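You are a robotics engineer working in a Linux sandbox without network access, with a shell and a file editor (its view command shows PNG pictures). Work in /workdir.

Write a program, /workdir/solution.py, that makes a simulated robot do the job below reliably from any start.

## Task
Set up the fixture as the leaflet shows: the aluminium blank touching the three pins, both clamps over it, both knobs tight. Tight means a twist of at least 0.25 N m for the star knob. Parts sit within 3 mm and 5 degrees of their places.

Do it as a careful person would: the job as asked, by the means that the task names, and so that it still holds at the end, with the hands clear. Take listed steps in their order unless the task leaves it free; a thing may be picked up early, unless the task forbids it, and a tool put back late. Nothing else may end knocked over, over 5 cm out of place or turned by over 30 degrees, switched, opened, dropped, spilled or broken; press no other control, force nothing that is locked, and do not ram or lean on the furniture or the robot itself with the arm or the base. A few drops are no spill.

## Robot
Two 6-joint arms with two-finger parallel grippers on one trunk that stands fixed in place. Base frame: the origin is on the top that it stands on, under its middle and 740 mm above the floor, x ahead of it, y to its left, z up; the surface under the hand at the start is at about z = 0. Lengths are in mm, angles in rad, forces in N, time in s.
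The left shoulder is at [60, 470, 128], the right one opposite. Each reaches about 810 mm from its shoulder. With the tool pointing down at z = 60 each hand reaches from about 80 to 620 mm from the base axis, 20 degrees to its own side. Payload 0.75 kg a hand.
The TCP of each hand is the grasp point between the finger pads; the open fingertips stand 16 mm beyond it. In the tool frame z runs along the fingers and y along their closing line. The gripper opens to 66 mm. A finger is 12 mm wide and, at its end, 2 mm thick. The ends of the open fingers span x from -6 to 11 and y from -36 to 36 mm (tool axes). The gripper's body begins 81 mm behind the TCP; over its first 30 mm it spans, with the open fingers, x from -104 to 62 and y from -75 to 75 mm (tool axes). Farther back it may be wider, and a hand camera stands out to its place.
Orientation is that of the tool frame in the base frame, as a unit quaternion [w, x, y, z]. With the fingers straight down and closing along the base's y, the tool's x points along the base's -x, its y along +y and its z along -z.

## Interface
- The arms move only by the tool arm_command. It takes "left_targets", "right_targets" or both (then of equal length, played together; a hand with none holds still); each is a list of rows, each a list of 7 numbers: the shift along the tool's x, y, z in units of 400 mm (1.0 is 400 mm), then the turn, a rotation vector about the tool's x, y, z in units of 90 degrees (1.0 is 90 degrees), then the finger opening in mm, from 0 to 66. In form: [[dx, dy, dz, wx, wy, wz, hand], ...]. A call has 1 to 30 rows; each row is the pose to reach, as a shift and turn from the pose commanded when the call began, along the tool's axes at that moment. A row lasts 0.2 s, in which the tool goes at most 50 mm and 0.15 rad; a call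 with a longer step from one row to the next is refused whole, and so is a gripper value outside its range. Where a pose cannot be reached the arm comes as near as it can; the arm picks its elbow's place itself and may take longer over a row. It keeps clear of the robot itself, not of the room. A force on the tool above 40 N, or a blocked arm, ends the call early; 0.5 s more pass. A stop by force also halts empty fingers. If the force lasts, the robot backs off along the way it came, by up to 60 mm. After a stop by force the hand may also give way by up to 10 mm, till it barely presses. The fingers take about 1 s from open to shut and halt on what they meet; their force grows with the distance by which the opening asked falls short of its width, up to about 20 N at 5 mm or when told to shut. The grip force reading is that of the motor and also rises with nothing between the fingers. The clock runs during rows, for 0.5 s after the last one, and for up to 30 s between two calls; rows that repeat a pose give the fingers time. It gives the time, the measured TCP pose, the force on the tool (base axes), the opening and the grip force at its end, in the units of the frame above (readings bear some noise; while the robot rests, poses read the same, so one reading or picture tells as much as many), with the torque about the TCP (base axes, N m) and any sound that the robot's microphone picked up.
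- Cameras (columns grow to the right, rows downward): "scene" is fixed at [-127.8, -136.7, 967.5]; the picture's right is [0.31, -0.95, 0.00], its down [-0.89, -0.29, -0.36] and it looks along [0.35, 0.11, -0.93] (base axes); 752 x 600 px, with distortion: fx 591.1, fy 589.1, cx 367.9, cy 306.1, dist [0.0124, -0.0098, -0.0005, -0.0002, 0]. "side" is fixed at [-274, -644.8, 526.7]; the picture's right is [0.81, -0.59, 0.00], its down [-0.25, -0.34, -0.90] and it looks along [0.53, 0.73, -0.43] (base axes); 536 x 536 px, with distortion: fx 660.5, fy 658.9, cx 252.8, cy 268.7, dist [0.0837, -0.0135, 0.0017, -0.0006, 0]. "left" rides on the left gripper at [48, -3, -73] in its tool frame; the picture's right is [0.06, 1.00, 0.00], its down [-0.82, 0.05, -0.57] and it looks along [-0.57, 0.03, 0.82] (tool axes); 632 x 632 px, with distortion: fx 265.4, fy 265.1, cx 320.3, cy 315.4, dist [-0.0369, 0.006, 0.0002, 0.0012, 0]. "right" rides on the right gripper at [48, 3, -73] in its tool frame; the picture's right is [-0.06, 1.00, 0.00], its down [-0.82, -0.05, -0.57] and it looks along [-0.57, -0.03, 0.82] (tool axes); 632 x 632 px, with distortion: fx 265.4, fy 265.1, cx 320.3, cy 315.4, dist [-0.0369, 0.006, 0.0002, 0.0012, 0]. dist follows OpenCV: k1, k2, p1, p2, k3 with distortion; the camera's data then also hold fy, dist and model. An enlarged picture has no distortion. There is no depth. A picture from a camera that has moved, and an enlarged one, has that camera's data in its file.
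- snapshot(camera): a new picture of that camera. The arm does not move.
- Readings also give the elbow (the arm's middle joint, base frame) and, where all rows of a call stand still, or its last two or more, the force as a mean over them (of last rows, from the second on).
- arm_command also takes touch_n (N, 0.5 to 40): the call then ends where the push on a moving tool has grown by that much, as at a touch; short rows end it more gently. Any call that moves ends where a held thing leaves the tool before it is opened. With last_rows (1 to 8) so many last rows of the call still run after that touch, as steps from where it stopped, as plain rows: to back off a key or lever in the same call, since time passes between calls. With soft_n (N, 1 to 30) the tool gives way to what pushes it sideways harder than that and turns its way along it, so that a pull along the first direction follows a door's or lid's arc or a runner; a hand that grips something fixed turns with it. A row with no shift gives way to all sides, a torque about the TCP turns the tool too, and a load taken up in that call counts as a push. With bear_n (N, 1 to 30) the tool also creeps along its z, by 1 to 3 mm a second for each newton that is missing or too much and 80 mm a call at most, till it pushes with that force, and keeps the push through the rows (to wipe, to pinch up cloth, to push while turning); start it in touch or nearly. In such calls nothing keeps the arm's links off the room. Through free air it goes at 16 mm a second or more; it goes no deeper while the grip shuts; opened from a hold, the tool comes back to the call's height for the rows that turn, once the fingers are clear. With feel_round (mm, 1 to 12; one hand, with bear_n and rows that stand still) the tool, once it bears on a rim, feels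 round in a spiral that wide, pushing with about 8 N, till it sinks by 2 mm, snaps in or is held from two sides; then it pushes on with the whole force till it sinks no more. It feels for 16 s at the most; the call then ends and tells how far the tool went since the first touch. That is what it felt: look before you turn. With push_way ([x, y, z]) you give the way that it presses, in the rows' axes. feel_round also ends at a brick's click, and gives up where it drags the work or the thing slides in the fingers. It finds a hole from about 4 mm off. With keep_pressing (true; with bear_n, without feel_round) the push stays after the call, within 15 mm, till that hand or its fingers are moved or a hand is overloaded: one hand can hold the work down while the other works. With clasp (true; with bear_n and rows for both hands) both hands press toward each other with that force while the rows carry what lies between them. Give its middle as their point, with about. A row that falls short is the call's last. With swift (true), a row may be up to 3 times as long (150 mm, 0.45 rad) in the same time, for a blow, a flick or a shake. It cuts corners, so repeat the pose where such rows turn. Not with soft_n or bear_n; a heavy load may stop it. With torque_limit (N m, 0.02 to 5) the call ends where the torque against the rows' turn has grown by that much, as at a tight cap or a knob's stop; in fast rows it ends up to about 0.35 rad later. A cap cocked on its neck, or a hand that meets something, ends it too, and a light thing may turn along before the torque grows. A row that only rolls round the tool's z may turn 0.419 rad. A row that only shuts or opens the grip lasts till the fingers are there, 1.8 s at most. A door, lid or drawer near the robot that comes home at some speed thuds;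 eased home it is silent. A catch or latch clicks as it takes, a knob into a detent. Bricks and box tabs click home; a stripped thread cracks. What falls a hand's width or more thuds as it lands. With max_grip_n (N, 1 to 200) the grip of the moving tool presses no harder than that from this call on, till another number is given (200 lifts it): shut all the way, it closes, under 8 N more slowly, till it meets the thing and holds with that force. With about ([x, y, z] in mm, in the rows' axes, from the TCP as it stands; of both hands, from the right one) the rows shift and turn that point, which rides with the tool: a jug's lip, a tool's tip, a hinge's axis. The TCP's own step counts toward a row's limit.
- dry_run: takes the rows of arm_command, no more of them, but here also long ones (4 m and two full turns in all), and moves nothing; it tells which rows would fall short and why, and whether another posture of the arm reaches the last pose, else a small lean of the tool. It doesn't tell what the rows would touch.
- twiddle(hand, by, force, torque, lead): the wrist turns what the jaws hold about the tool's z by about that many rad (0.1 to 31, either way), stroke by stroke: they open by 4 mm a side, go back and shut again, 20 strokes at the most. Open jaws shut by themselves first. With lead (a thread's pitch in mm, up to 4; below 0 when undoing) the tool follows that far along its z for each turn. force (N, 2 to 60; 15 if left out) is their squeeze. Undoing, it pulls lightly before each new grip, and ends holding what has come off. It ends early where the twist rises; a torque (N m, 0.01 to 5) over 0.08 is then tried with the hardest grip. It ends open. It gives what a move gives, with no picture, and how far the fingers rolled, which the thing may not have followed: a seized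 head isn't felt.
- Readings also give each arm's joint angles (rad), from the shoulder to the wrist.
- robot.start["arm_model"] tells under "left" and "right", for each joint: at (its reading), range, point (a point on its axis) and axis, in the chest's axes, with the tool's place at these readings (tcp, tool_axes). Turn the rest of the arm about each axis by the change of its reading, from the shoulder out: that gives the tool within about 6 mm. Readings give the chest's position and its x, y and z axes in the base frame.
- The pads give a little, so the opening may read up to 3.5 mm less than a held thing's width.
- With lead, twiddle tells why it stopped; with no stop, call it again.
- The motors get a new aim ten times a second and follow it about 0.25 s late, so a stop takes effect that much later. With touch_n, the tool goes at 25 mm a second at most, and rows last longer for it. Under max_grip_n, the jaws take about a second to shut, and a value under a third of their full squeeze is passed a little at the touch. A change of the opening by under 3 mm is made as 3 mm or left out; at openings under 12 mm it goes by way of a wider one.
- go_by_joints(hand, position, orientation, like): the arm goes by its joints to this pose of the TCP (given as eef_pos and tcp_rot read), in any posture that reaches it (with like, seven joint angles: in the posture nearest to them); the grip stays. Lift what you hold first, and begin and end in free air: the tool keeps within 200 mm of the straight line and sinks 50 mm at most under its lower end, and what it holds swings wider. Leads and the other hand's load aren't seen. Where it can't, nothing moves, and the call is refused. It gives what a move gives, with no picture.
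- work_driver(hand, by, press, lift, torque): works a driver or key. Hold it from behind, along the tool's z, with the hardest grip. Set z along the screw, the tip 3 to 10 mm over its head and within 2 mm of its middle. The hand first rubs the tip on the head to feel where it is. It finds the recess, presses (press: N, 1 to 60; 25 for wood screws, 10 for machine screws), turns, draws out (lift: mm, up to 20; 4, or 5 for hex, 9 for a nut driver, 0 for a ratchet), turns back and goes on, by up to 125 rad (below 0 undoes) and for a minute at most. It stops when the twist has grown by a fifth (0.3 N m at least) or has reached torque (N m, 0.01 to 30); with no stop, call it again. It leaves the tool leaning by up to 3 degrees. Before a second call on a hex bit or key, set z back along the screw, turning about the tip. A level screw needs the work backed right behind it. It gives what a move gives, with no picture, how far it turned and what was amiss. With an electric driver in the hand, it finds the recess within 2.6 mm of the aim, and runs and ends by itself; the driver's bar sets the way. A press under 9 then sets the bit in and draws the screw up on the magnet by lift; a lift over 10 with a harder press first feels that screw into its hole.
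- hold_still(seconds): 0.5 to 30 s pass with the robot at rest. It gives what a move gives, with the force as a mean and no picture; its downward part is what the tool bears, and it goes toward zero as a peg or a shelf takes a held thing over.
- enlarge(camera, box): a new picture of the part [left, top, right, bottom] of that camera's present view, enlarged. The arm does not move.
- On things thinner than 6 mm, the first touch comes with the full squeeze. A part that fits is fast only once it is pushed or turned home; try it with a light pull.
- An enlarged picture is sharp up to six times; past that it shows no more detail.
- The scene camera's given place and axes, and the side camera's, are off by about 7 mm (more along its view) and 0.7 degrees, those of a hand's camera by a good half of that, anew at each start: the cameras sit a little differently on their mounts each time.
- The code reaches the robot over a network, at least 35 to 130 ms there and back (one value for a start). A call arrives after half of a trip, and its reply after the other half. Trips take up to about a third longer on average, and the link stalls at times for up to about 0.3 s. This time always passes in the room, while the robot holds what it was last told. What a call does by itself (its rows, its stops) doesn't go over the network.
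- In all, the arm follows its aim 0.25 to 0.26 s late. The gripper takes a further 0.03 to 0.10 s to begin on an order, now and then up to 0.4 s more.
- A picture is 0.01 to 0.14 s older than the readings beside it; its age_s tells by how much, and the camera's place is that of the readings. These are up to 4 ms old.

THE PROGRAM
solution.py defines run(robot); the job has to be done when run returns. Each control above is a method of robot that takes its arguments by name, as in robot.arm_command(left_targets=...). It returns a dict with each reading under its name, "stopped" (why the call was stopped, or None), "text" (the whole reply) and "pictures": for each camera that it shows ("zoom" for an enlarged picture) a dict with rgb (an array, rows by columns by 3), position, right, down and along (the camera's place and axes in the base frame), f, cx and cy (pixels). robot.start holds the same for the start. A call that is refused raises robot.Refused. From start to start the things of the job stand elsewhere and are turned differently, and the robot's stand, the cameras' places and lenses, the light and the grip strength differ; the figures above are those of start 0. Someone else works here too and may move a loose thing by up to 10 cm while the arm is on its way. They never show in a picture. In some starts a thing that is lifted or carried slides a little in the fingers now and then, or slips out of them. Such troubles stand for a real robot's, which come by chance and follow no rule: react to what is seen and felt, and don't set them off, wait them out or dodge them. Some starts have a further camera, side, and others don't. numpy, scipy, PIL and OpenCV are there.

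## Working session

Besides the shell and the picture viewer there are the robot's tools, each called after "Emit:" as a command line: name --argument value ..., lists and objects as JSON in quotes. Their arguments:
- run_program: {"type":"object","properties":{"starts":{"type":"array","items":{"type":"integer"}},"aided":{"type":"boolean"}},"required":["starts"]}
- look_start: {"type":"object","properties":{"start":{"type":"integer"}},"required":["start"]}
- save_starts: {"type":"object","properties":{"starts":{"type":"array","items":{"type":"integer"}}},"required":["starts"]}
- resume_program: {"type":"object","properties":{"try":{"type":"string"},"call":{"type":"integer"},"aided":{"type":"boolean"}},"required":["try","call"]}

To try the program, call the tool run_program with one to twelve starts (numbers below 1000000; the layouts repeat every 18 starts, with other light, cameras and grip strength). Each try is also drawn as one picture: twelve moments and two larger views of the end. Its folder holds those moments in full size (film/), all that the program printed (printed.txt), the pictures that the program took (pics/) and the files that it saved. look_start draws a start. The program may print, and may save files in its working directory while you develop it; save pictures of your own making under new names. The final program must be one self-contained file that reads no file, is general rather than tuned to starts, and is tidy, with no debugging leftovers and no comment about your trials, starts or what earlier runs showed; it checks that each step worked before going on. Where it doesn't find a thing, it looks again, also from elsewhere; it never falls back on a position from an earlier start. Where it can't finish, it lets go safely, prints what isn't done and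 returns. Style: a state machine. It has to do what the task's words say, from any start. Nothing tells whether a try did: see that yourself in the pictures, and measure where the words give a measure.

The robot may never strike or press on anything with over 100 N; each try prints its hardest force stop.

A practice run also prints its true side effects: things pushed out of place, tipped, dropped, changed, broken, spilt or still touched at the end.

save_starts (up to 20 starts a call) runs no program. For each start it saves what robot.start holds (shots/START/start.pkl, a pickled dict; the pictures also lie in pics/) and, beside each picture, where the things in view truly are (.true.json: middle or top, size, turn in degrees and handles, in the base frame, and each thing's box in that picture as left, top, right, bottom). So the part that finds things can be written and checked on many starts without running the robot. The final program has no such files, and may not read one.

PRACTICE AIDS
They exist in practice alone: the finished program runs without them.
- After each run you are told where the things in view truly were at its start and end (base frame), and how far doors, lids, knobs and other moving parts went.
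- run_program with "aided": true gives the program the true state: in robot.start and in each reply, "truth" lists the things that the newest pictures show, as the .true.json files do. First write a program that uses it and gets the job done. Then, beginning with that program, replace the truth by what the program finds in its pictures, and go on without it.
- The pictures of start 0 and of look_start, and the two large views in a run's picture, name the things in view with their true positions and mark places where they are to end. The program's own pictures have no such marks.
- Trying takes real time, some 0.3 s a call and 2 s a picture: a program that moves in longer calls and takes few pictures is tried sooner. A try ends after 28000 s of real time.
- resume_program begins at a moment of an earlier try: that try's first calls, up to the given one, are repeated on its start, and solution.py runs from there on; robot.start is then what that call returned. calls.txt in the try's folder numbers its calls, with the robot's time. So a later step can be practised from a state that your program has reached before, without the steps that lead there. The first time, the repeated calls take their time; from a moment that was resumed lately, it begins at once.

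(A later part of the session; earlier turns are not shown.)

```bash
cd /workdir && cat src/40_arm.py src/50_plate.py src/52_parts.py
```

```text
# ---------------------------------------------------------------- the arms

JOINTS = [0, 1, 3, 4, 5, 6]                         # the readings that belong to a real joint
PLAY = np.array([3.3, 2.8, 2.0, 1.5, 0.8, 3.0]) / 1000      # most of what friction keeps an unloaded joint back
STILL = np.array([0.7, 0.5, 0.7, 2.0, 1.0, 4.0]) / 1000     # smaller turns are left out
SAG = 3.8e-5                                        # how far a joint gives, for each mm of its lever to the wrist
FAST, CARRYING, CAREFUL, SLOW = 40.0, 16.0, 12.0, 2.5       # paces, in mm a row


class Trouble(Exception):
    """Something did not go as planned."""


class Stopped(Trouble):
    """A move was cut short."""


class Chain:
    """The kinematics of an arm. `offsets` are the calibrated errors of its joint readings."""

    def __init__(self, start, side):
        model = start["arm_model"][side]
        chest = pose(start["chest position"], np.array(start["chest axes"]).T)
        self.zero, self.limits = np.array(model["at"])[JOINTS], np.array(model["range"])[JOINTS]
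        self.points = carry(chest, np.array(model["point"])[JOINTS])
        self.axes = unit(np.array(model["axis"])[JOINTS] @ chest[:3, :3].T)
        self.home = chest @ pose(model["tcp"], Rotation.from_matrix(np.array(model["tool_axes"]).T).as_matrix())
        self.shoulder, elbow, self.wrist = self.points[[1, 2, 4]]
        self.upper, self.fore = elbow - self.shoulder, self.wrist - elbow
        for k, outward in ((3, self.fore), (5, self.home[:3, 2])):      # both arms are to roll the same way round
            if self.axes[k] @ outward < 0:
                self.axes[k], self.zero[k], self.limits[k] = -self.axes[k], -self.zero[k], -self.limits[k, ::-1]
        self.offsets = np.zeros(6)

    def links(self, q):
        """How each link has moved from where the model has it."""
        frames = [np.eye(4)]
        for point, axis, angle in zip(self.points, self.axes, q + self.offsets - self.zero):
            rotation = turn(axis * angle)
            frames.append(frames[-1] @ pose(point - rotation @ point, rotation))
        return frames[1:]

    def forward(self, q):
        return self.links(q)[-1] @ self.home

    def twists(self, q, point):
        """The step that each joint's turn gives to a pose at that point, as columns."""
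        links = self.links(q)
        axes = np.array([T[:3, :3] @ axis for T, axis in zip(links, self.axes)])
        points = np.array([carry(T, p) for T, p in zip(links, self.points)])
        return np.c_[np.cross(axes, point - points), axes].T

    def backward(self, T):
        """The joint angles for a tool pose, elbow up, and the mm of reach that are to spare."""
        change = T @ inverse(self.home)
        out = carry(change, self.wrist) - self.shoulder
        upper, fore, axes = length(self.upper), length(self.fore), self.axes
        bend = math.acos(np.clip((out @ out - upper ** 2 - fore ** 2) / (2 * upper * fore), -1, 0.999))
        angles = np.zeros(6)
        angles[0] = angle_about(axes[0], self.upper + self.fore, out)
        angles[2] = bend - angle_about(axes[2], self.upper, self.fore)
        base, elbow = turn(axes[0] * angles[0]), turn(axes[2] * angles[2])
        angles[1] = angle_about(axes[1], self.upper + elbow @ self.fore, base.T @ out)
        rest = (base @ turn(axes[1] * angles[1]) @ elbow).T @ change[:3, :3]
        angles[4] = angle_between(axes[3], rest @ axes[5]) - angle_between(axes[3], axes[5])
        pitch = turn(axes[4] * angles[4])
        angles[3] = angle_about(axes[3], pitch @ axes[5], rest @ axes[5])
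        angles[5] = angle_about(axes[5], axes[4], (turn(axes[3] * angles[3]) @ pitch).T @ rest @ axes[4])
        return wrap(angles + self.zero - self.offsets), upper + fore - length(out)

    def rolled(self, T, roll):
        """The tool pose with the last joint at that angle."""
        return T @ level(0, 0, 0, roll - self.backward(T)[0][5])

    def room(self, q):
        """The least angle that any joint is from its stop."""
        return min((q - self.limits[:, 0]).min(), (self.limits[:, 1] - q).min())

    def outward(self, T):
        """The level way from the shoulder to the wrist, with the tool at T."""
        return (carry(T @ inverse(self.home), self.wrist) - self.shoulder) * [1, 1, 0]

    def path(self, q, goals, pace):
        """Joint angles that take the TCP along straight lines from where q has it through the goals."""
        path = [q]
        for goal in goals:
            q = path[-1]
            start, end = self.forward(q), self.backward(goal)[0]
            shift = goal[:3, 3] - start[:3, 3]
            count = math.ceil(max(length(shift) / pace, np.abs(end - q).max() / min(0.11, pace / 50), 1))
            for share in np.arange(1, count + 1) / count:
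                between = q + share * (end - q)
                step = self.backward(pose(start[:3, 3] + share * shift, self.forward(between)[:3, :3]))[0]
                path.append(between + wrap(step - between))
        return path[1:]


class Arm:
    """An arm with its gripper and camera. `slack` is the side of its play at which each joint stands."""

    def __init__(self, robot, side):
        self.robot, self.side, self.chain = robot, side, Chain(robot.start, side)
        self.slack, self.opening, self.strain = np.zeros(6), OPEN, 0.0
        self.read(robot.start)
        self.mount = inverse(self.tool) @ stated_camera(robot.start["pictures"][side])
        self.sign = np.sign(self.chain.shoulder[1])
        self.parking = pose(self.chain.shoulder * [1, 1, 0] + [220, 0, 280], down(0))

    def read(self, reply):
        w, x, y, z = reply[self.side + "_tcp_rot"]
        read = pose(reply[self.side + "_eef_pos"], Rotation.from_quat([x, y, z, w]).as_matrix())
        self.q = self.chain.backward(read)[0] + self.chain.offsets
        self.width, self.force = reply[self.side + "_grip_width"], np.array(reply[self.side + "_force"])
        self.twist = reply[self.side + "_moment"][2]

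    @property
    def tool(self):
        return self.chain.forward(self.q)

    def go(self, *goals, pace=FAST):
        """Moves along straight lines through the goals."""
        self.follow(self.chain.path(self.q, goals, pace))

    def aim(self, goal, tip):
        """The goal for a tip that rides with the tool, with a turn too small to matter left out."""
        if length(step_between(self.tool, goal)[3:]) > 0.7 * DEG:
            return goal
        return shifted(self.tool, carry(goal, tip) - carry(self.tool, tip))

    def settle(self, goal, tip=PINCH, within=0.5):
        """Creeps up on the goal until the tip is there, to a finer measure sideways than in height."""
        for slack in within * np.array([1, 1, 1, 1.2, 1.4, 1.6, 1.8, 2.0]):
            miss = step_between(self.tool, self.aim(goal, tip))
            if length(miss[:2]) < slack and abs(miss[2]) < 2.5 * slack and length(miss[3:]) < 2 * slack * DEG:
                break
            self.go(self.aim(goal, tip), pace=CAREFUL)

    def press(self, goal, tip=PINCH, lag=6.0):
        """Lowers the tip to the goal in short steps, till it is there or bears on something.

        The arm gives like a spring, so it bears the harder the more it lags. Returns the height that is left.
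        """
        def left():
            return (carry(self.tool, tip) - carry(goal, tip))[2]

        self.strain = 0.0
        for _ in range(40):
            before, push = left(), self.force[2] - 2.5
            if before < 0.5 or self.strain > lag + (4 if push > 2 else 10) or (self.strain >= lag and push > 0.8 * lag):
                break
            step = min(4.0, max(before, 1.5), max(lag + 1 - self.strain, 1.5))
            self.go(self.aim(up(goal, before - step), tip), pace=SLOW)
            self.strain = max(0.0, self.strain + step - 1.25 * (before - left()))
        return left()

    def ease(self):
        """Takes back most of the lag that `press` has left, without moving."""
        if self.strain > 2:
            self.send([self.q] + [self.chain.backward(up(self.tool, self.strain - 1))[0]] * 2)
        self.strain = 0.0

    def roll(self, angle, pace=0.4, **options):
        """Turns the last joint alone."""
        way = math.copysign(1, angle)
        angle += (way - self.slack[5]) * PLAY[5]
        self.slack[5] = way
        shares = np.linspace(0, 1, math.ceil(abs(angle) / pace) + 1)
        self.send([self.q + np.eye(6)[5] * angle * share for share in [*shares, 1]], **options)

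    def follow(self, path):
        """Runs through joint angles, with each command ahead of its joint by the sag and the play."""
        way = np.where(np.abs(np.array(path) - self.q).max(0) > STILL, self.slack, 0)
        reached, commands = self.q, [self.command(self.q, self.slack)]
        for q in path:
            moving = np.abs(q - reached) > STILL
            way, reached = np.where(moving, np.sign(q - reached), way), np.where(moving, q, reached)
            command = self.command(reached, way)
            step = step_between(self.chain.forward(commands[-1]), self.chain.forward(command))
            count = math.ceil(max(length(step[:3]) / 47, length(step[3:]) / 0.14, 1))
            commands += list(np.linspace(commands[-1], command, count + 1)[1:])
        commands += [commands[-1]] * 2
        self.slack = way
        for first in range(0, len(commands) - 1, 30):
            self.send(commands[first:first + 31])

    def command(self, q, slack):
        sag = SAG * self.chain.twists(q, carry(self.chain.links(q)[3], self.chain.wrist))[2]
        return q + sag + slack * (PLAY + 0.28 * np.abs(sag))

    def rows(self, commands):
        """The rows that lead from the first of these joint angles through the others."""
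        poses = [self.chain.forward(q - self.chain.offsets) for q in commands]
        rows, last = [], np.zeros(3)
        for step in (inverse(poses[0]) @ T for T in poses[1:]):
            vector = turn_vector(step[:3, :3])
            last = min(vector, vector - 2 * math.pi * unit(vector), key=lambda other: length(other - last))
            rows.append(np.r_[step[:3, 3] / 400, last / (90 * DEG), self.opening].tolist())
        return {self.side + "_targets": rows}

    def send(self, commands, **options):
        reply = self.robot.arm_command(**self.rows(commands), **options)
        self.read(reply)
        if reply["stopped"]:
            self.slack, self.strain = np.zeros(6), 0.0
            raise Stopped(reply["stopped"])

    def reaches(self, goal):
        """Whether the robot itself agrees that the tool can come down to the goal, once the other arm is parked."""
        over, there = (self.chain.backward(T)[0] for T in (up(goal, 30), goal))
        text = self.robot.dry_run(**self.rows([*np.linspace(self.q, over, 7), there]))["text"]
        return "fall short" not in text or "the other arm" in text

    def grip(self, opening):
        self.opening = float(opening)
        self.send([self.q] * 4)


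class Shot:
    """A hand camera's picture with the readings it was taken at, so that it follows later calibration."""

    def __init__(self, arm):
        self.arm, self.q, self.width = arm, arm.q, arm.width
        self.picture = arm.robot.snapshot(camera=arm.side)["pictures"][arm.side]

    @property
    def tool(self):
        return self.arm.chain.forward(self.q)

    def view(self, covers=(), margin=0.8):
        """The view, with the fingers and the given solids hidden."""
        view = View(self.picture, self.tool @ self.arm.mount)
        for solid, T in [(fingers(self.width), self.tool), *covers]:
            view.hide(solid, T, margin)
        return view
# ---------------------------------------------------------------- finding the plate

PLAIN_PLATE = 0.75                                  # the share of its edges that shows in a plain sighting


def on_plate(plate, place):
    return (np.abs(carry(inverse(plate), place)[:2]) < PLATE_HALF).all()


def hole_spots(view):
    """The places, at the plate's height, of dark round spots with an even rim."""
    centre, half = view.camera[:2, 3], 330
    chart = np.log(view.chart(centre, half, PLATE_HEIGHT).mean(2) + 6)
    seen = cv2.erode(np.isfinite(chart).astype(np.uint8), np.ones((17, 17))) > 0
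    chart = np.nan_to_num(chart)
    y, x = np.mgrid[-10:11, -10:11]
    radius, bearing = np.hypot(x, y), np.arctan2(y, x)

    def mean_over(mask):
        return cv2.filter2D(chart, -1, mask / mask.sum())

    arcs = np.array([mean_over((abs(radius - 8.3) < 1.3) & (np.cos(bearing - k * math.pi / 4) > 0.9))
                     for k in range(8)])
    depth = (arcs.min(0) - mean_over(radius < 3.8) - 0.35 * np.ptp(arcs, axis=0)) * seen
    depth = cv2.GaussianBlur(depth, (0, 0), 1.5)
    rows, columns = np.nonzero((depth == cv2.dilate(depth, np.ones((15, 15)))) & (depth > 0.08))
    return np.c_[columns, rows] + centre - half


def grow_grid(spots, first, second):
    """The spots that lie on the square grid through two neighbours, and their cells."""
    u = second - first
    grid = np.array([[u[0], -u[1], first[0]], [u[1], u[0], first[1]], [0, 0, 1]])
    for reach in (1, 1, 2, 2, 3, 5, 5):
        places = cv2.perspectiveTransform(spots[None], np.linalg.pinv(grid))[0]
        cells = np.round(places)
        on = (np.abs(places - cells).max(1) < (0.2 if reach < 3 else 0.1)) & (np.abs(cells).max(1) <= reach)
        if on.sum() >= 4 and np.linalg.matrix_rank(cells[on] - cells[on][0]) == 2:
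            flat = np.linalg.lstsq(np.c_[cells[on], np.ones(on.sum())], spots[on], rcond=None)[0]
            slanted = cv2.findHomography(cells[on], spots[on])[0] if on.sum() >= 8 else None
            grid = np.r_[flat.T, [Z]] if slanted is None else slanted
    return spots[on], np.c_[PITCH * cells[on], np.zeros(on.sum())]


def label_match(view, T):
    """How many more of the white labels show than are missing, with the plate at T."""
    patch = np.array([[x, y, 0] for x in range(-5, 6) for y in range(-5, 6)])
    ground = view.colours(view.project(carry(T, HOLES + PITCH / 2 * X))[None]).mean(-1)
    shades = view.colours(view.project(carry(T, LABELS[:, None] + patch))).mean(-1)
    shades, ground = shades[np.isfinite(shades).all(1)], ground[np.isfinite(ground)]
    if not len(shades) or not len(ground):
        return 0.0
    dull, bright = np.percentile((shades + 6) / (np.median(ground) + 6), [15, 95], axis=1)
    return np.where((bright > 2.0) & (dull < 1.65), 1, -0.3).sum()


def find_plate(view):
    """The plate's pose, from its grid of holes and its labels; None if they are not plain."""
    spots = hole_spots(view)
    gaps = length(spots[:, None] - spots)
    grids = [grow_grid(spots, spots[i], spots[j]) for i in np.argsort(-(abs(gaps - 36) < 16).sum(1))[:8]
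             for j in np.nonzero(abs(gaps[i] - PITCH) < 6)[0][:2]]
    spots, cells = max(grids, key=lambda grid: len(grid[0]), default=((), ()))
    if len(spots) < 7 or np.linalg.matrix_rank(cells - cells[0]) < 2:
        return None
    pixels = view.project(np.c_[spots, np.full(len(spots), PLATE_HEIGHT)])
    _, spin, place = cv2.solvePnP(cells, pixels, view.matrix, view.dist, flags=cv2.SOLVEPNP_SQPNP)
    grid = view.camera @ pose(place.ravel(), turn(spin))
    guesses = []
    for i, j, quarter in itertools.product(range(-5, 5), range(-5, 5), range(4)):
        shift = level(PITCH * (i + 0.5), PITCH * (j + 0.5), 0, quarter * math.pi / 2)
        strays = (length(cells[:, None] - carry(shift, HOLES)).min(1) > 1).sum()
        if strays < 2:
            guesses.append((label_match(view, grid @ shift) - strays, grid @ shift))
    guesses.sort(key=lambda guess: -guess[0])
    if not guesses or guesses[0][0] < 2 or any(guesses[0][0] - other[0] < 1 for other in guesses[1:]):
        return None
    return guesses[0][1] if guesses[0][1][2, 2] > 0.97 else None


def fit_plate(view, guess):
    """The plate's pose near the guess. A wide search may catch on a shadow's edge, so it has to do clearly better."""
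    free, flat, wide, narrow = spread(5, 5, 2, 2), spread(5, 0.01, 0.001, 2), (5, 3), (1.5, 0.8, 0.5)
    slid = fit(view, PLATE, guess, flat, wide).pose
    fits = [fit(view, PLATE, T, free, steps) for T, steps in ((guess, narrow), (slid, narrow), (guess, wide + narrow))]
    return fits[np.argmax([seen.score - 0.03 * k for k, seen in enumerate(fits)])]
# ---------------------------------------------------------------- finding the parts

WORK_AREA = np.array([[-20, -560], [620, 560]])
LEDGE = 19.0                                        # about the height of the rack and of the blank
PLAIN = 0.62                                        # the score of a part that is seen well from close by
ON_FLOOR = spread(10, 1.5, 1.5, 12)                 # what is unknown of a part that lies as its rest has it,
PROPPED = spread(10, 8, 15, 12)                     # and of one that may lie on something else


class Find:
    """A part as it was seen: how it rests, where, on what height, and how well it matched."""

    def __init__(self, kind, rest, T, floor, score):
        self.kind, self.rest, self.pose, self.floor, self.score = kind, rest, T, floor, score
        self.place = carry(T, kind.middle)


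class Blob:
    """A patch of a part's colour, in a window of the picture. The `unsure` pixels may or may not belong to it."""

    def __init__(self, view, kind, mask, unsure):
        self.view, self.kind, self.middle = view, kind, np.array([columns.mean(), rows.mean()])
        self.scale = view.scale(view.ground(self.middle, 15))
        margin = math.ceil(kind.radius * self.scale) + 4
        self.corner = np.array([columns.min(), rows.min()]) - margin
        window = np.s_[rows.min():rows.max() + 2 * margin + 1, columns.min():columns.max() + 2 * margin + 1]
        self.mask, self.open = np.pad(mask, margin)[window], np.pad((view.hidden == 0) & ~unsure, margin)[window]
        self.tones = np.stack([np.pad(tone, margin)[window] for tone in view.tones], -1)
        gap = cv2.distanceTransform((~self.mask).astype(np.uint8), cv2.DIST_L2, 3)
        rim = self.open & (gap > 3) & (gap < 3 + 4 * self.scale)
        self.alone = is_table(*self.tones[rim].T).sum() > 0.8 * rim.sum()
        self.mirrors = kind is KNOB or kind is PIN and not self.alone       # its flanks may look like the ground

    def cover(self, solid, T, flanks=True):
        """The silhouette in the window, less the half pixel all round that painting adds."""
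        pixels = self.view.project(carry(T, solid.corners)) - self.corner - 0.5
        faces = flanks or solid.normals @ T[2, :3] > 0.3
        painted = solid.paint(np.zeros(self.mask.shape, np.uint8), pixels, self.view.eye(T), faces)
        return cv2.erode(painted, np.ones((2, 2), np.uint8)) > 0

    def centred(self, T):
        """T, shifted along the floor till the part's silhouette has its middle on the blob's."""
        def nearer(T, flanks):
            rows, columns = np.nonzero(self.cover(self.kind.shown, T, flanks) & self.open)
            if not len(rows):
                return T
            z, middle = carry(T, self.kind.middle)[2], self.corner + [columns.mean(), rows.mean()]
            return shifted(T, self.view.ground(self.middle, z) - self.view.ground(middle, z))

        whole = nearer(nearer(T, True), True)
        return max(whole, nearer(whole, False), key=self.match) if self.mirrors else whole

    def match(self, T):
        """How well the part at T accounts for the blob, and the rest of its body for what else is there."""
        whole, body = self.cover(self.kind.shown, T, not self.mirrors), self.cover(self.kind.body, T)
        shown, rest = whole & self.open, body & ~whole & self.open
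        core = shown & (cv2.erode(whole.astype(np.uint8), disc(CELL)) > 0)
        score = (shown & self.mask).sum() / max((core | self.mask & (whole | ~body)).sum(), 1)
        around = self.open & ~body & ~self.mask
        if rest.any() and around.any():
            light, warm, _ = (self.tones[rest] - np.median(self.tones[around], 0)).T
            score -= 0.5 * ((abs(warm) < 0.1) & (abs(light) < 0.5)).sum() / body.sum()
        return score * (shown.sum() / max(whole.sum(), 1)) ** 0.25

    def bored(self):
        """Whether there is a dark hole in the blob."""
        hull = cv2.convexHull(np.argwhere(self.mask)[:, ::-1].astype(np.int32))
        inner = cv2.erode(cv2.fillConvexPoly(np.zeros(self.mask.shape, np.uint8), hull, 1), np.ones((5, 5), np.uint8))
        light = self.tones[inner > 0][:, 0]
        return len(light) > 0 and (light < min(np.median(light) - 0.9, -1.3)).mean() > 0.015

    def refine(self, rest, T, sigma, floor):
        """Fits the part to its edges. Not lying upright, or not on the floor, counts against it."""
        kind = self.kind
        seen = fit(self.view, kind, T, sigma, (5, 3, 1.5, 0.8, 0.5), pivot=kind.middle)
        gap = carry(seen.pose, kind.body.corners)[:, 2].min() - floor
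        oddness = (0.03 * min(kind.turnovers[rest], 1) + 0.05 * (sigma is PROPPED)
                   + 0.03 * max(-gap - 2.5, 0) + 0.006 * max(gap - 2.5, 0) + 0.02 * max(gap - 20, 0))
        return Find(kind, rest, seen.pose, floor, self.match(seen.pose) * (0.6 + 0.4 * seen.score) - oddness)

    def best_on(self, floor, rests, sigmas):
        """The likeliest way for the part to lie at that height."""
        kind, guesses = self.kind, []
        x, y, _ = self.view.ground(self.middle, floor + 15)
        for rest in rests:
            period = 360 // len(kind.spins) if abs(kind.rests[rest][2, 2]) > 0.999 else 360
            poses = [self.centred(level(x, y, floor, yaw * DEG) @ kind.rests[rest]) for yaw in range(0, period, 15)]
            matches = np.array([self.match(T) for T in poses])
            peaks = matches * (matches >= np.roll(matches, 1)) * (matches >= np.roll(matches, -1))
            guesses += [(matches[k], rest, poses[k]) for k in {*np.argsort(-matches)[:2], *np.argsort(-peaks)[:2]}]
        best = max(match for match, _, _ in guesses)
        return max((self.refine(rest, T, sigma, floor) for match, rest, T in guesses if match > best - 0.15
                    for sigma in sigmas), key=lambda find: find.score)

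    def identify(self, floor, former):
        """The likeliest way for the part to lie: on the floor, on or against something, in a hole, or as before."""
        kind = self.kind
        sigmas = [ON_FLOOR] if self.alone and kind is not KNOB else [ON_FLOOR, PROPPED]
        finds = [self.best_on(floor, kind.rests, sigmas)]
        if former is not None:
            finds.append(self.refine(former.rest, self.centred(former.pose), PROPPED, former.floor))
        if not self.alone and finds[0].score > 0.2:
            finds.append(self.best_on(floor + LEDGE, kind.rests, [ON_FLOOR]))
            if kind is PIN and floor > 0:
                finds.append(self.best_on(floor - SHANK, ["upright"], [ON_FLOOR]))
        return max(finds, key=lambda find: find.score - 0.03 * (find.floor != floor))


def find_parts(view, kind, floor, wanted, former=None, split=False):
    """The parts of that kind in the view, the plainest first.

    `floor` tells the height under a place, `wanted` whether to look there, and `former` how the part was last
    seen. With `split`, patches are cut apart where their lightness steps, to tell a part from like things beside it.
    """
    square = np.ones((3, 3), np.uint8)
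    mask = (kind.shade(*view.tones) & (view.hidden == 0)).astype(np.uint8)
    whole = mask = cv2.morphologyEx(cv2.morphologyEx(mask, cv2.MORPH_OPEN, square), cv2.MORPH_CLOSE, square)
    if split:
        steps = cv2.morphologyEx(cv2.GaussianBlur(view.tones[0], (0, 0), 0.8), cv2.MORPH_GRADIENT, square)
        mask = cv2.morphologyEx(whole * (steps < 0.12), cv2.MORPH_OPEN, square)
    unsure = split & (whole > 0) | (kind is KNOB) & is_gold(*view.tones)         # a knob's hub is of brass
    usual = np.prod(np.sort(np.ptp(kind.shown.corners, axis=0))[1:])
    count, labels, stats, middles = cv2.connectedComponentsWithStats(mask)
    finds = []
    for k in range(1, count):
        place = view.ground(middles[k], 15)
        if 0.25 < stats[k, cv2.CC_STAT_AREA] / view.scale(place) ** 2 / usual < 2.2 and wanted(place):
            patch = cv2.dilate((labels == k).astype(np.uint8), square, iterations=2 * split) & whole
            outlines = cv2.findContours(patch, cv2.RETR_EXTERNAL, cv2.CHAIN_APPROX_NONE)[0]
            outlines = [cv2.convexHull(np.concatenate(outlines))] if kind is PIN else outlines
            filled = cv2.drawContours(np.zeros_like(mask), outlines, -1, 1, cv2.FILLED) > 0
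            blob = Blob(view, kind, filled & (view.hidden == 0), unsure & ~filled)
            if not (kind is PIN and blob.bored() or kind is KNOB and split and not blob.bored()):
                finds.append(blob.identify(floor(place), former))
    return sorted(finds, key=lambda find: -find.score)


def knob_face(view, kind, T):
    """The edges of the knob's upper face, which is lighter than its flanks."""
    loops = [(star(0.5, 21.5), LIGHT)] if T[2, 2] > 0 else [(star(0.5, 10.5)[::-1], LIGHT), (ring(10, 0)[::-1], GOLD)]
    return joined([(*along_loop(loop, 1.0), colour) for loop, colour in loops])


def knob_on_plate(view, plate, wanted):
    """The likeliest knob on the plate, whose shade it shares. Any dark spot but a hole is tried as its bore."""
    def around(spot, rest, yaw):
        T = level(0, 0, PLATE_HEIGHT, yaw * DEG) @ KNOB.rests[rest]
        mouth = carry(T, KNOB_HEIGHT * Z * (rest != "back"))
        return shifted(T, view.ground(view.project(np.r_[spot, PLATE_HEIGHT]), mouth[2]) - mouth)

    finds = []
    for spot in hole_spots(view):
        T = around(spot, "back", 0)
        if on_plate(plate, T[:3, 3]) and wanted(T[:3, 3]) and length(carry(plate, HOLES)[:, :2] - spot).min() > 4:
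            hub_up = coloured_share(view, KNOB, T, is_gold) > 0.15
            for rest in ["back"] if hub_up else ["upright", "on one lobe", "on two lobes"]:
                starts = [around(spot, rest, yaw) for yaw in range(0, 360 if "lobe" in rest else 60, 15)]
                sightings = [fit(view, KNOB, start, spread(1.5, 1, 2, 8), (2, 1, 0.5), KNOB.middle, knob_face)
                             for start in starts if abs(unit(view.eye(start))[2]) > 0.5]
                finds += [Find(KNOB, rest, seen.pose, PLATE_HEIGHT, seen.matched() / 70) for seen in sightings]
    return sorted(finds, key=lambda find: -find.score)[:1]


def overlap(view, kind, T):
    """How well the part's silhouette matches the pixels of its shade, in and close round it."""
    shown = view.silhouette(kind.shown, T)
    near = (cv2.dilate(shown, disc(10 * view.scale(T[:3, 3]))) > 0) & (view.hidden == 0)
    shown, shaded = shown[near] > 0, kind.shade(*view.tones)[near]
    return (shown & shaded).sum() / max((shown | shaded).sum(), 1)


def coloured_share(view, kind, T, shade):
    """The share of the part's silhouette that has that shade; NaN if hardly any of it shows."""
    shown = (cv2.erode(view.silhouette(kind.shown, T), np.ones((5, 5), np.uint8)) > 0) & (view.hidden == 0)
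    return shade(*view.tones)[shown].mean() if shown.sum() > 30 else math.nan
```

```bash
cd /workdir && cat src/55_rig.py src/60_terrain.py src/65_plan.py
```

```text
# ---------------------------------------------------------------- calibration

def finger_edges(view, solid, T):
    points, tangents = solid.contour(view.eye(T), 1.0)
    tips = points[:, 2] > -20
    return points[tips], tangents[tips], np.tile(DARK, (tips.sum(), 1))


def lever(offset):
    """Takes a step of a pose to the step of another that is fixed to it at this offset."""
    result = np.eye(6)
    result[:3, 3:] = np.cross(np.eye(3), offset).T
    return result


class Rig:
    """A Kalman filter over the joint offsets and camera mounts of both arms and the plate's pose."""

    OFFSETS, MOUNT = np.array([1.2, 1.2, 1.2, 3, 1.5, 1.5]) * DEG, spread(3.5, 3.5, 0.45, 0.45)
    SLIDING = np.diag(np.r_[np.zeros(24), spread(100, 0.1, 0.05, 100)] ** 2)
    STRAYING = np.diag(np.r_[OFFSETS, 0 * MOUNT, OFFSETS, 0 * MOUNT, np.zeros(6)] ** 2)

    def __init__(self, arms):
        self.arms, self.plate = arms, None
        self.covariance = np.diag(np.r_[np.tile(np.r_[self.OFFSETS / 10, self.MOUNT], 2), np.ones(6)] ** 2)

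    def slope(self, arm, point):
        """How a pose that the arm's camera sees at the point changes with the filter's state."""
        first, tool = 12 * self.arms.index(arm), arm.tool
        slope = np.zeros((6, 30))
        slope[:, first:first + 6] = arm.chain.twists(arm.q, point)
        slope[:, first + 6:first + 12] = lever(point - carry(tool, arm.mount[:3, 3])) @ np.kron(np.eye(2), tool[:3, :3])
        return slope

    def update(self, slope, miss, weight, noise):
        weight = np.linalg.solve(np.eye(6) + weight @ noise, weight)
        self.covariance = np.linalg.inv(np.linalg.inv(self.covariance) + slope.T @ weight @ slope)
        change = -self.covariance @ slope.T @ weight @ miss
        for arm, (offsets, step) in zip(self.arms, change[:24].reshape(2, 2, 6)):
            arm.chain.offsets += offsets
            arm.mount = moved(arm.mount, step)
        if self.plate is not None:
            self.plate = moved(self.plate, change[24:])

    def see_fingers(self, arm, picture):
        """Learns the camera's place on the gripper from the open fingertips, if they show well."""
        bare = View(picture, arm.tool @ arm.mount)
        seen = fit(bare, fingers(arm.width), arm.tool, spread(4, 4, 0.5, 0.5), (8, 5, 3, 1.5, 0.8, 0.5),
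                   edges=finger_edges)
        if seen.score < 0.85:
            return False
        slope = self.slope(arm, arm.tool[:3, 3])
        slope[:, :6] = slope[:, 12:18] = 0
        self.update(slope, step_between(arm.tool, seen.pose), seen.weight, np.diag(spread(0.3, 0.5, 1, 1) ** 2))
        return True

    def forget_plate(self, T, doubts):
        """Starts anew with the plate at T."""
        self.plate = level(*T[:2, 3], PLATE_HEIGHT, yaw_of(T))
        self.covariance[24:], self.covariance[:, 24:] = 0, 0
        self.covariance += doubts

    def see_plate(self, arm, seen):
        """Takes in a sighting of the plate. Tells whether it was believed.

        One that lies far off means that the plate has slid. Only a plain one casts doubt on the joint offsets too.
        """
        place = seen.pose[:3, 3]
        slope = self.slope(arm, place)
        slope[:, 24:] = -np.eye(6)
        arm_noise = lever(place - arm.tool[:3, 3]) * spread(0.5, 0.5, 0.2, 0.1)
        noise = arm_noise @ arm_noise.T

        def far_off(covariance):
            expected = slope @ covariance @ slope.T + noise + np.linalg.inv(seen.weight + np.eye(6) / 1e4)
            miss = step_between(self.plate, seen.pose)
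            return miss @ np.linalg.solve(expected, miss) > 50

        if self.plate is None or far_off(self.covariance):
            plain = seen.score >= PLAIN_PLATE
            if not plain and far_off(self.covariance + self.SLIDING):
                return False
            self.forget_plate(seen.pose, self.SLIDING + plain * self.STRAYING)
        self.update(slope, step_between(self.plate, seen.pose), seen.weight, noise)
        return True
# ---------------------------------------------------------------- what is in the way

CELL = 2.0
MAP_CORNER = np.array([-160.0, -720.0])
MAP_PLACES = np.stack(np.meshgrid(np.arange(470), np.arange(720), indexing="ij"), -1) * CELL + MAP_CORNER
CLUTTER_HEIGHT = 38.0                               # assumed for whatever is not the bare table
LEAFLET_ZONE, LEAFLET_SLOPE, LEAFLET_HEIGHT = 400.0, 2.0, 270.0
POST = ((55, 45), (46, 70), (34, 110), (26, 600))   # the radius and height of each tier
ARM_BASE = ((105, 20), (65, 80), (48, 170))
RADII = np.array([-4, -2, 0, 2, 4, 7, 10, 15, 22])  # the clearances that are told apart
NOTHING = -100.0


def disc(radius):
    size = 2 * round(radius / CELL) + 1
    return cv2.getStructuringElement(cv2.MORPH_ELLIPSE, (size, size))


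def grown(heights, radius):
    return (cv2.dilate if radius > 0 else cv2.erode)(heights, disc(abs(radius)))


def cells(points):
    index = np.round((np.asarray(points)[..., :2] - MAP_CORNER) / CELL).astype(int)
    return tuple(np.moveaxis(np.clip(index, 0, np.array(MAP_PLACES.shape[:2]) - 1), -1, 0))


class Terrain:
    """Height maps of the table: `firm` has what is known, `loose` also whatever was not seen to be bare."""

    def __init__(self, arms):
        self.clutter = np.ones(MAP_PLACES.shape[:2], bool)
        self.robot = np.full(self.clutter.shape, NOTHING, np.float32)
        for centre, tiers in [(np.zeros(2), POST)] + [(arm.chain.shoulder[:2], ARM_BASE) for arm in arms]:
            for radius, height in tiers:
                self.robot[length(MAP_PLACES - centre) < radius] = height
        self.build([])

    def see(self, view, known, around=None):
        """Clears what shows as bare table or as a known solid. Around a place, a close view also adds clutter."""
        bare = is_table(*view.tones)
        for solid, T in known:
            bare |= cv2.dilate(view.silhouette(solid, T), disc(5 * view.scale(T[:3, 3]))) > 0
        shown = np.where(view.hidden > 0, 0, np.where(bare, 1, 2)).astype(np.uint8)
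        places = np.dstack([MAP_PLACES, np.zeros(self.clutter.shape)])
        pixels = np.clip(view.project(places), -1e4, 1e4).astype(np.float32)
        shown = cv2.remap(shown, pixels, None, cv2.INTER_NEAREST)
        shown[unit(view.camera[:3, 3] - places)[..., 2] < 0.55] = 0
        if around is not None:
            shown[length(MAP_PLACES - around[:2]) > 90] = 0
            self.clutter |= cv2.morphologyEx((shown == 2).astype(np.uint8), cv2.MORPH_OPEN, disc(2)) > 0
        self.clutter &= shown != 1

    def build(self, known):
        """Makes the maps, with a copy grown by each of the radii. Broad clutter at the back is a leaflet."""
        clutter = cv2.morphologyEx(self.clutter.astype(np.uint8), cv2.MORPH_OPEN, disc(2))
        back = clutter * (MAP_PLACES[..., 0] > LEAFLET_ZONE)
        self.leaflets = cv2.morphologyEx(back, cv2.MORPH_OPEN, np.ones((65, 65), np.uint8)) > 0
        rise = np.minimum(np.cumsum(self.leaflets, 0) * CELL * LEAFLET_SLOPE + 20, LEAFLET_HEIGHT)
        firm = np.maximum(self.robot, np.where(self.leaflets, rise, NOTHING)).astype(np.float32)
        for corners in (carry(T, piece) for solid, T in known for piece in solid.pieces):
            hull = cv2.convexHull(np.stack(cells(corners)[::-1], -1).astype(np.int32))
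            firm = np.maximum(firm, cv2.fillConvexPoly(np.full_like(firm, NOTHING), hull, corners[:, 2].max()))
        loose = np.maximum(firm, np.where(clutter & ~self.leaflets, CLUTTER_HEIGHT, NOTHING)).astype(np.float32)
        self.firm, self.loose = (np.array([grown(heights, radius) for radius in RADII]) for heights in (firm, loose))
        self.space = CELL * cv2.distanceTransform((loose < 0).astype(np.uint8), cv2.DIST_L2, 5)

    def height(self, place):
        return self.firm[RADII == 0][0][cells(place)]

    @staticmethod
    def clearance(maps, points):
        """How far each point is from anything on the maps; below 0, how deep it is in it."""
        return np.minimum(RADII[:, None], points[:, 2] - maps[(slice(None), *cells(points))]).max(0)
# ---------------------------------------------------------------- planning

MOST_TILT = 66 * DEG
HOVER = 17.0                                        # how high a load is carried over what is under it
RELAY_COST = 5.0                                    # of putting a part down to take it anew
SPOTS = np.array(list(itertools.product(range(110, 471, 20), range(-380, 381, 20))), float)
GRIPPER_POINTS = GRIPPER.frame(10)


@functools.cache
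def hand_points(opening):
    """Points on the fingers and the gripper, and the distance that each is to keep beyond the bare minimum."""
    pads = oblong(-6, 11, -opening / 2 - 2, opening / 2 + 2, 16)
    points = np.r_[fingers(opening).frame(4), pads, GRIPPER_POINTS]
    return points, np.where(points[:, 2] < -55, 8.0, 0.0)


def lowest(T, opening):
    """The height of the hand's lowest point, with the tool at T."""
    return (hand_points(opening)[0] @ T[2, :3]).min() + T[2, 3]


def leaning(T, opening):
    """The cost of the tool's lean; infinite if it is too much, or takes the hand down to the table."""
    points, margins = hand_points(opening)
    tilt = angle_between(T[:3, 2], -Z)
    if tilt > MOST_TILT or (points @ T[2, :3] + T[2, 3] - margins).min() < 0:
        return math.inf
    return 1.2 * (tilt / (30 * DEG)) ** 2


def off_floor(T, opening, floor):
    """The tool pose, a little higher if the fingertips would touch the floor."""
    return up(T, min(max(floor + 2.5 - lowest(T, opening), 0), 7))


def holds(kind, T):
    """The grips that can be laid on a part at T, as (grip, the part's spin, the slope of the closing line)."""
    for grip, spin in itertools.product(kind.grips, kind.spins):
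        _, slant, steepness = grip.held[:3, :3] @ (T[2, :3] @ spin[:3, :3])
        if abs(slant) < 0.4 and -steepness > math.cos(MOST_TILT):
            yield grip, spin, slant


def stances(kind, now, spin, grip):
    """The ways to put a part down that the grip allows, as (cost of what is left to do, (rest, stance))."""
    choices = {rest: stance @ spin if rest == now else stance for rest, stance in kind.rests.items()
               if rest == now or kind.turnovers[rest] < kind.turnovers[now]}
    costs = [3 * RELAY_COST * kind.turnovers[rest] + leaning(up(stance @ inverse(grip.held), 5), grip.release)
             for rest, stance in choices.items()]
    return cheapest(costs, choices.items())


def crowding(clearance):
    return 10 * math.exp(-clearance / 2.5) if clearance > 0 else 10 - max(2 * clearance, 0.2 * clearance - 8)


def stretch(arm, places):
    """A rough cost of working at these places with the arm."""
    distance = length(places - arm.chain.shoulder[:2])
    return np.exp((distance - 560) / 30) + np.exp((230 - distance) / 30)


class Planner:
    """Chooses poses and ways for the hands by their costs."""

    def __init__(self, arms, rig, terrain):
        self.arms, self.rig, self.terrain = arms, rig, terrain

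    def floor(self, place):
        return PLATE_HEIGHT if on_plate(self.rig.plate, place) else 0.0

    def effort(self, arm, T, opening, rise=35.0):
        """How awkward it is to come down to the tool pose from `rise` above it; infinite if it cannot be."""
        lean = leaning(T, opening)
        if lean == math.inf:
            return math.inf
        q, spare = arm.chain.backward(up(T, rise))
        if spare < 5 or arm.chain.room(q) < 0.12 or q[4] < 0.25:
            return math.inf
        points, margins = hand_points(opening)
        points = carry(T, points)
        firm, loose = ((Terrain.clearance(maps, points) - margins).min()
                       for maps in (self.terrain.firm, self.terrain.loose))
        if firm < -2:
            return math.inf
        return (lean + crowding(loose) + 10 * (firm < 0) + 2 * math.exp(-spare / 25)
                + 3 * math.exp((170 - length(arm.chain.outward(T))) / 30) + 0.4 * q[3] ** 2 + 0.3 * (q[5] / 2.5) ** 4)

    def viewpoint(self, arm, place, distance, roll):
        """A tool pose from which the camera looks down on the place, with about that roll."""
        aside = unit(np.cross(place - arm.chain.shoulder, Z))
        rotations = [turn(aside * tilt * DEG) @ down(yaw * DEG)
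                     for tilt in (0, 15, 30, -15, -30) for yaw in range(0, 360, 20)]
        poses = [pose(place - rotation @ [30, 0, distance], rotation) for rotation in rotations]
        costs = [self.effort(arm, T, OPEN, 0) + 0.5 * abs(arm.chain.backward(T)[0][5] - roll) for T in poses]
        return next((T for _, T in cheapest(costs, poses)[:8] if arm.reaches(T)), None)

    def seats(self, arm, step, grip, held):
        """The step's seats that the arm can take the part to, as (cost, seat), the best first."""
        costs, plate = [], self.rig.plate
        end_on = step.kind is PIN and angle_between(carry(inverse(held), arm.mount[:3, 3]), Z) < 18 * DEG
        for seat in step.seats:
            T = plate @ seat @ inverse(held)
            facing = T[:3, 0] @ (plate[:3, 3] - T[:3, 3]) / 80
            costs.append(self.effort(arm, T, grip.release, step.entry + HOVER) + 0.3 * (1 - facing) + 3 * end_on)
        return cheapest(costs, step.seats)

    def seat_costs(self, step):
        """The cost of seating the part, for each arm and each grip that can."""
        return {(arm, grip): cost for arm in self.arms for grip in step.kind.grips if grip.seats
                for cost, _ in self.seats(arm, step, grip, grip.held)[:1]}

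    def outlook(self, step, rest, stance, receiver):
        """A function that gives the cost of going on with the part, once it is put down in that stance on a spot."""
        kind, seat = step.kind, self.rig.plate @ step.seats[0]
        if kind.turnovers[rest] < 1:
            return lambda spot: 0.2 * abs(wrap(yaw_of(spot @ stance) - yaw_of(seat), 2 * math.pi / len(step.seats)))
        takes = [(off_floor(stance @ spin @ inverse(grip.held), grip.opening, 0), grip.opening)
                 for grip, spin, slant in holds(kind, stance) if abs(slant) < 0.1 and not grip.cost
                 and any(other != rest for _, (other, _) in stances(kind, rest, spin, grip))]
        takes = [(T, opening) for T, opening in takes if leaning(T, opening) < math.inf]
        return lambda spot: min([30.0] + [self.effort(receiver, spot @ T, opening) for T, opening in takes])

    def put_down(self, step, plan, held, choices):
        """The tool pose that puts the part on a free place, handy for the receiver; None if there is none."""
        arm, receiver = plan.arm, plan.receiver
        merits = (np.maximum(step.kind.radius + 35 - self.terrain.space[cells(SPOTS)], 0) / 6
                  + stretch(receiver, SPOTS) + stretch(arm, SPOTS) / 4 + length(SPOTS - arm.tool[:2, 3]) / 500)
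        free = [k for k in np.argsort(merits) if self.terrain.space[cells(SPOTS[k])] > step.kind.radius + 8]
        spots = [(merits[k], level(*SPOTS[k], 0, yaw * DEG)) for k in free[:48:2] for yaw in range(0, 360, 30)]
        for _, (rest, stance) in choices:
            outlook, tool = self.outlook(step, rest, stance, receiver), stance @ inverse(held)
            costs = [merit + self.effort(arm, up(spot @ tool, 5), plan.grip.release) for merit, spot in spots]
            costs = [cost if cost == math.inf else cost + outlook(spot) for cost, (_, spot) in zip(costs, spots)]
            for _, (_, spot) in cheapest(costs, spots)[:4]:
                if arm.reaches(spot @ tool):
                    return spot @ tool
        return None

    def grasp(self, step, find, shunned):
        """The best way to take the part, to its seat or else to a better place; None if there is none."""
        seating = self.seat_costs(step)
        if not seating:
            return None
        (seater, _), least = min(seating.items(), key=lambda item: item[1])
        ways, costs, turns_over = [], [], find.kind.turnovers[find.rest] >= 1
        for grip, spin, slant in holds(find.kind, find.pose):
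            choices = stances(find.kind, find.rest, spin, grip)
            for arm, opening in itertools.product(self.arms, (grip.opening, grip.release)):
                plan = Plan(arm, grip, opening, find, spin, choices, arm if turns_over else seater)
                cost = (self.effort(arm, plan.goal, opening) + grip.cost + 2 * (opening < grip.opening)
                        + 10 * slant ** 2 + 4 * sum(plan.like(*tried) for tried in shunned))
                ways += [(plan, [])] + [(plan, [choice]) for choice in choices]
                costs += [cost + seating.get((arm, grip), math.inf)]
                costs += [cost + RELAY_COST + least + left for left, _ in choices]
        for _, (plan, choice) in cheapest(costs, ways)[:40]:
            plan.direct = not choice
            if plan.arm.reaches(plan.goal) and (
                    plan.direct or self.put_down(step, plan, plan.grip.held, choice) is not None):
                return plan
        return None

    def free_rolls(self, arm, T):
        """The least and the most roll of the widest range that the hand can turn through at the tool pose."""
        def free(roll):
            return self.effort(arm, arm.chain.rolled(T, roll), SCREWING.opening, 20) < math.inf

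        runs = [list(run) for is_free, run in itertools.groupby(np.arange(*arm.chain.limits[5], 0.1), free) if is_free]
        return max(((run[0], run[-1]) for run in runs), key=np.ptp, default=(0, 0))

    def route(self, arm, goal, load):
        """The poses that lead to the goal. `load`, the points of what is held, goes low and round the clutter."""
        points, margins = hand_points(arm.opening or 30.0)
        points, margins = np.r_[points, load], np.r_[margins, np.zeros(len(load))]
        chain, best = arm.chain, (math.inf, None)
        for cost, stops, height in self.detours(arm, goal):
            if cost > best[0]:
                break
            poses = [arm.tool] + [chain.forward(q) for q in chain.path(arm.q, [*stops, goal], 30.0)]
            poses = self.lifted(arm, poses, points, height, len(load) > 0) + [goal]
            for T, before in zip(poses, [arm.tool] + poses):
                (q, spare), placed = chain.backward(T), carry(T, points)
                clearance = (np.minimum(Terrain.clearance(self.terrain.loose, placed), placed[:, 2]) - margins).min()
                cost += (max(10 - clearance, 0) ** 2 + 3000 * max(0.05 - chain.room(q), 0) + 10 * max(-spare, 0)
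                         + 2 * max(160 - length(chain.outward(T)), 0))
                if len(load):
                    cost += length((T - before)[:3, 3]) * placed[-len(load):, 2].min() / 250
            best = min(best, (cost, poses), key=lambda way: way[0])
        return best[1]

    @staticmethod
    def detours(arm, goal):
        """Ways to the goal, as (cost, stops on the way, least height), the cheapest first."""
        chain, start = arm.chain, arm.tool
        ends = [chain.backward(T)[0] for T in (start, goal)]
        half = pose((start + goal)[:3, 3] / 2, chain.forward(np.mean(ends, 0))[:3, :3])
        aside = unit(np.cross((goal - start)[:3, 3], Z))
        outward = unit((half[:3, 3] - chain.shoulder) * [1, 1, 0] + 60 * X)
        hub = chain.backward(pose(chain.shoulder * [1, 1, 0] + 330 * outward + 150 * Z, down(0)))[0]
        ways = [(0, []), (30, [chain.forward(np.r_[hub[:5], q[5]]) for q in ends])]
        ways += [(abs(shift) / 20, [shifted(half, shift * aside)]) for shift in (-150, -100, -50, 50, 100, 150)]
        return sorted(((cost + height / 10, stops, height) for cost, stops in ways for height in (0, 130, 200)),
                      key=lambda way: way[0])

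    def lifted(self, arm, poses, points, height, low):
        """The poses raised to the height, and by ramps over what lies on the table. If `low`, no higher than that."""
        tops = np.clip(self.terrain.loose[RADII == 15][0], 0, 80) + HOVER
        heights = np.array([(tops[cells(placed)] - placed[:, 2]).max() + T[2, 3]
                            for T in poses for placed in [carry(T, points)]])
        kept = [0, -1] if low else slice(None)
        heights[kept] = np.maximum(heights, [T[2, 3] for T in poses])[kept]
        way = np.r_[0, np.cumsum(length(np.diff([T[:2, 3] for T in poses], axis=0)) + 5)]
        heights = np.maximum((heights - 0.7 * np.abs(way - way[:, None])).max(1), height)
        return [self.at_height(arm, T, z) for T, z in zip(poses, heights)]

    @staticmethod
    def at_height(arm, T, height):
        """The pose at that height, drawn in as far as it takes to reach it."""
        T = up(T, height - T[2, 3])
        return shifted(T, -1.2 * max(4 - arm.chain.backward(T)[1], 0) * unit(arm.chain.outward(T)))


class Plan:
    """A way to take a part. `goal` is the tool's pose; unless `direct`, the part is put down on the way."""

    def __init__(self, arm, grip, opening, find, spin, stances, receiver):
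        self.arm, self.grip, self.opening = arm, grip, opening
        self.direct, self.stances, self.receiver = True, stances, receiver
        self.aim(find, spin)

    def aim(self, find, spin):
        self.part = find.pose @ spin
        self.goal = off_floor(self.part @ inverse(self.grip.held), self.opening, find.floor)

    def follow(self, find):
        """Keeps the grip, for the part as it is seen now."""
        self.aim(find, min(find.kind.spins, key=lambda spin: length(step_between(self.part, find.pose @ spin)[3:])))

    def like(self, arm, goal):
        step = step_between(self.goal, goal)
        return self.arm is arm and length(step[:3]) < 25 and length(step[3:]) < 25 * DEG


def cheapest(costs, things):
    """The things of finite cost, as (cost, thing), the cheapest first."""
    return sorted(((cost, thing) for cost, thing in zip(costs, things) if cost < math.inf), key=lambda pair: pair[0])
```

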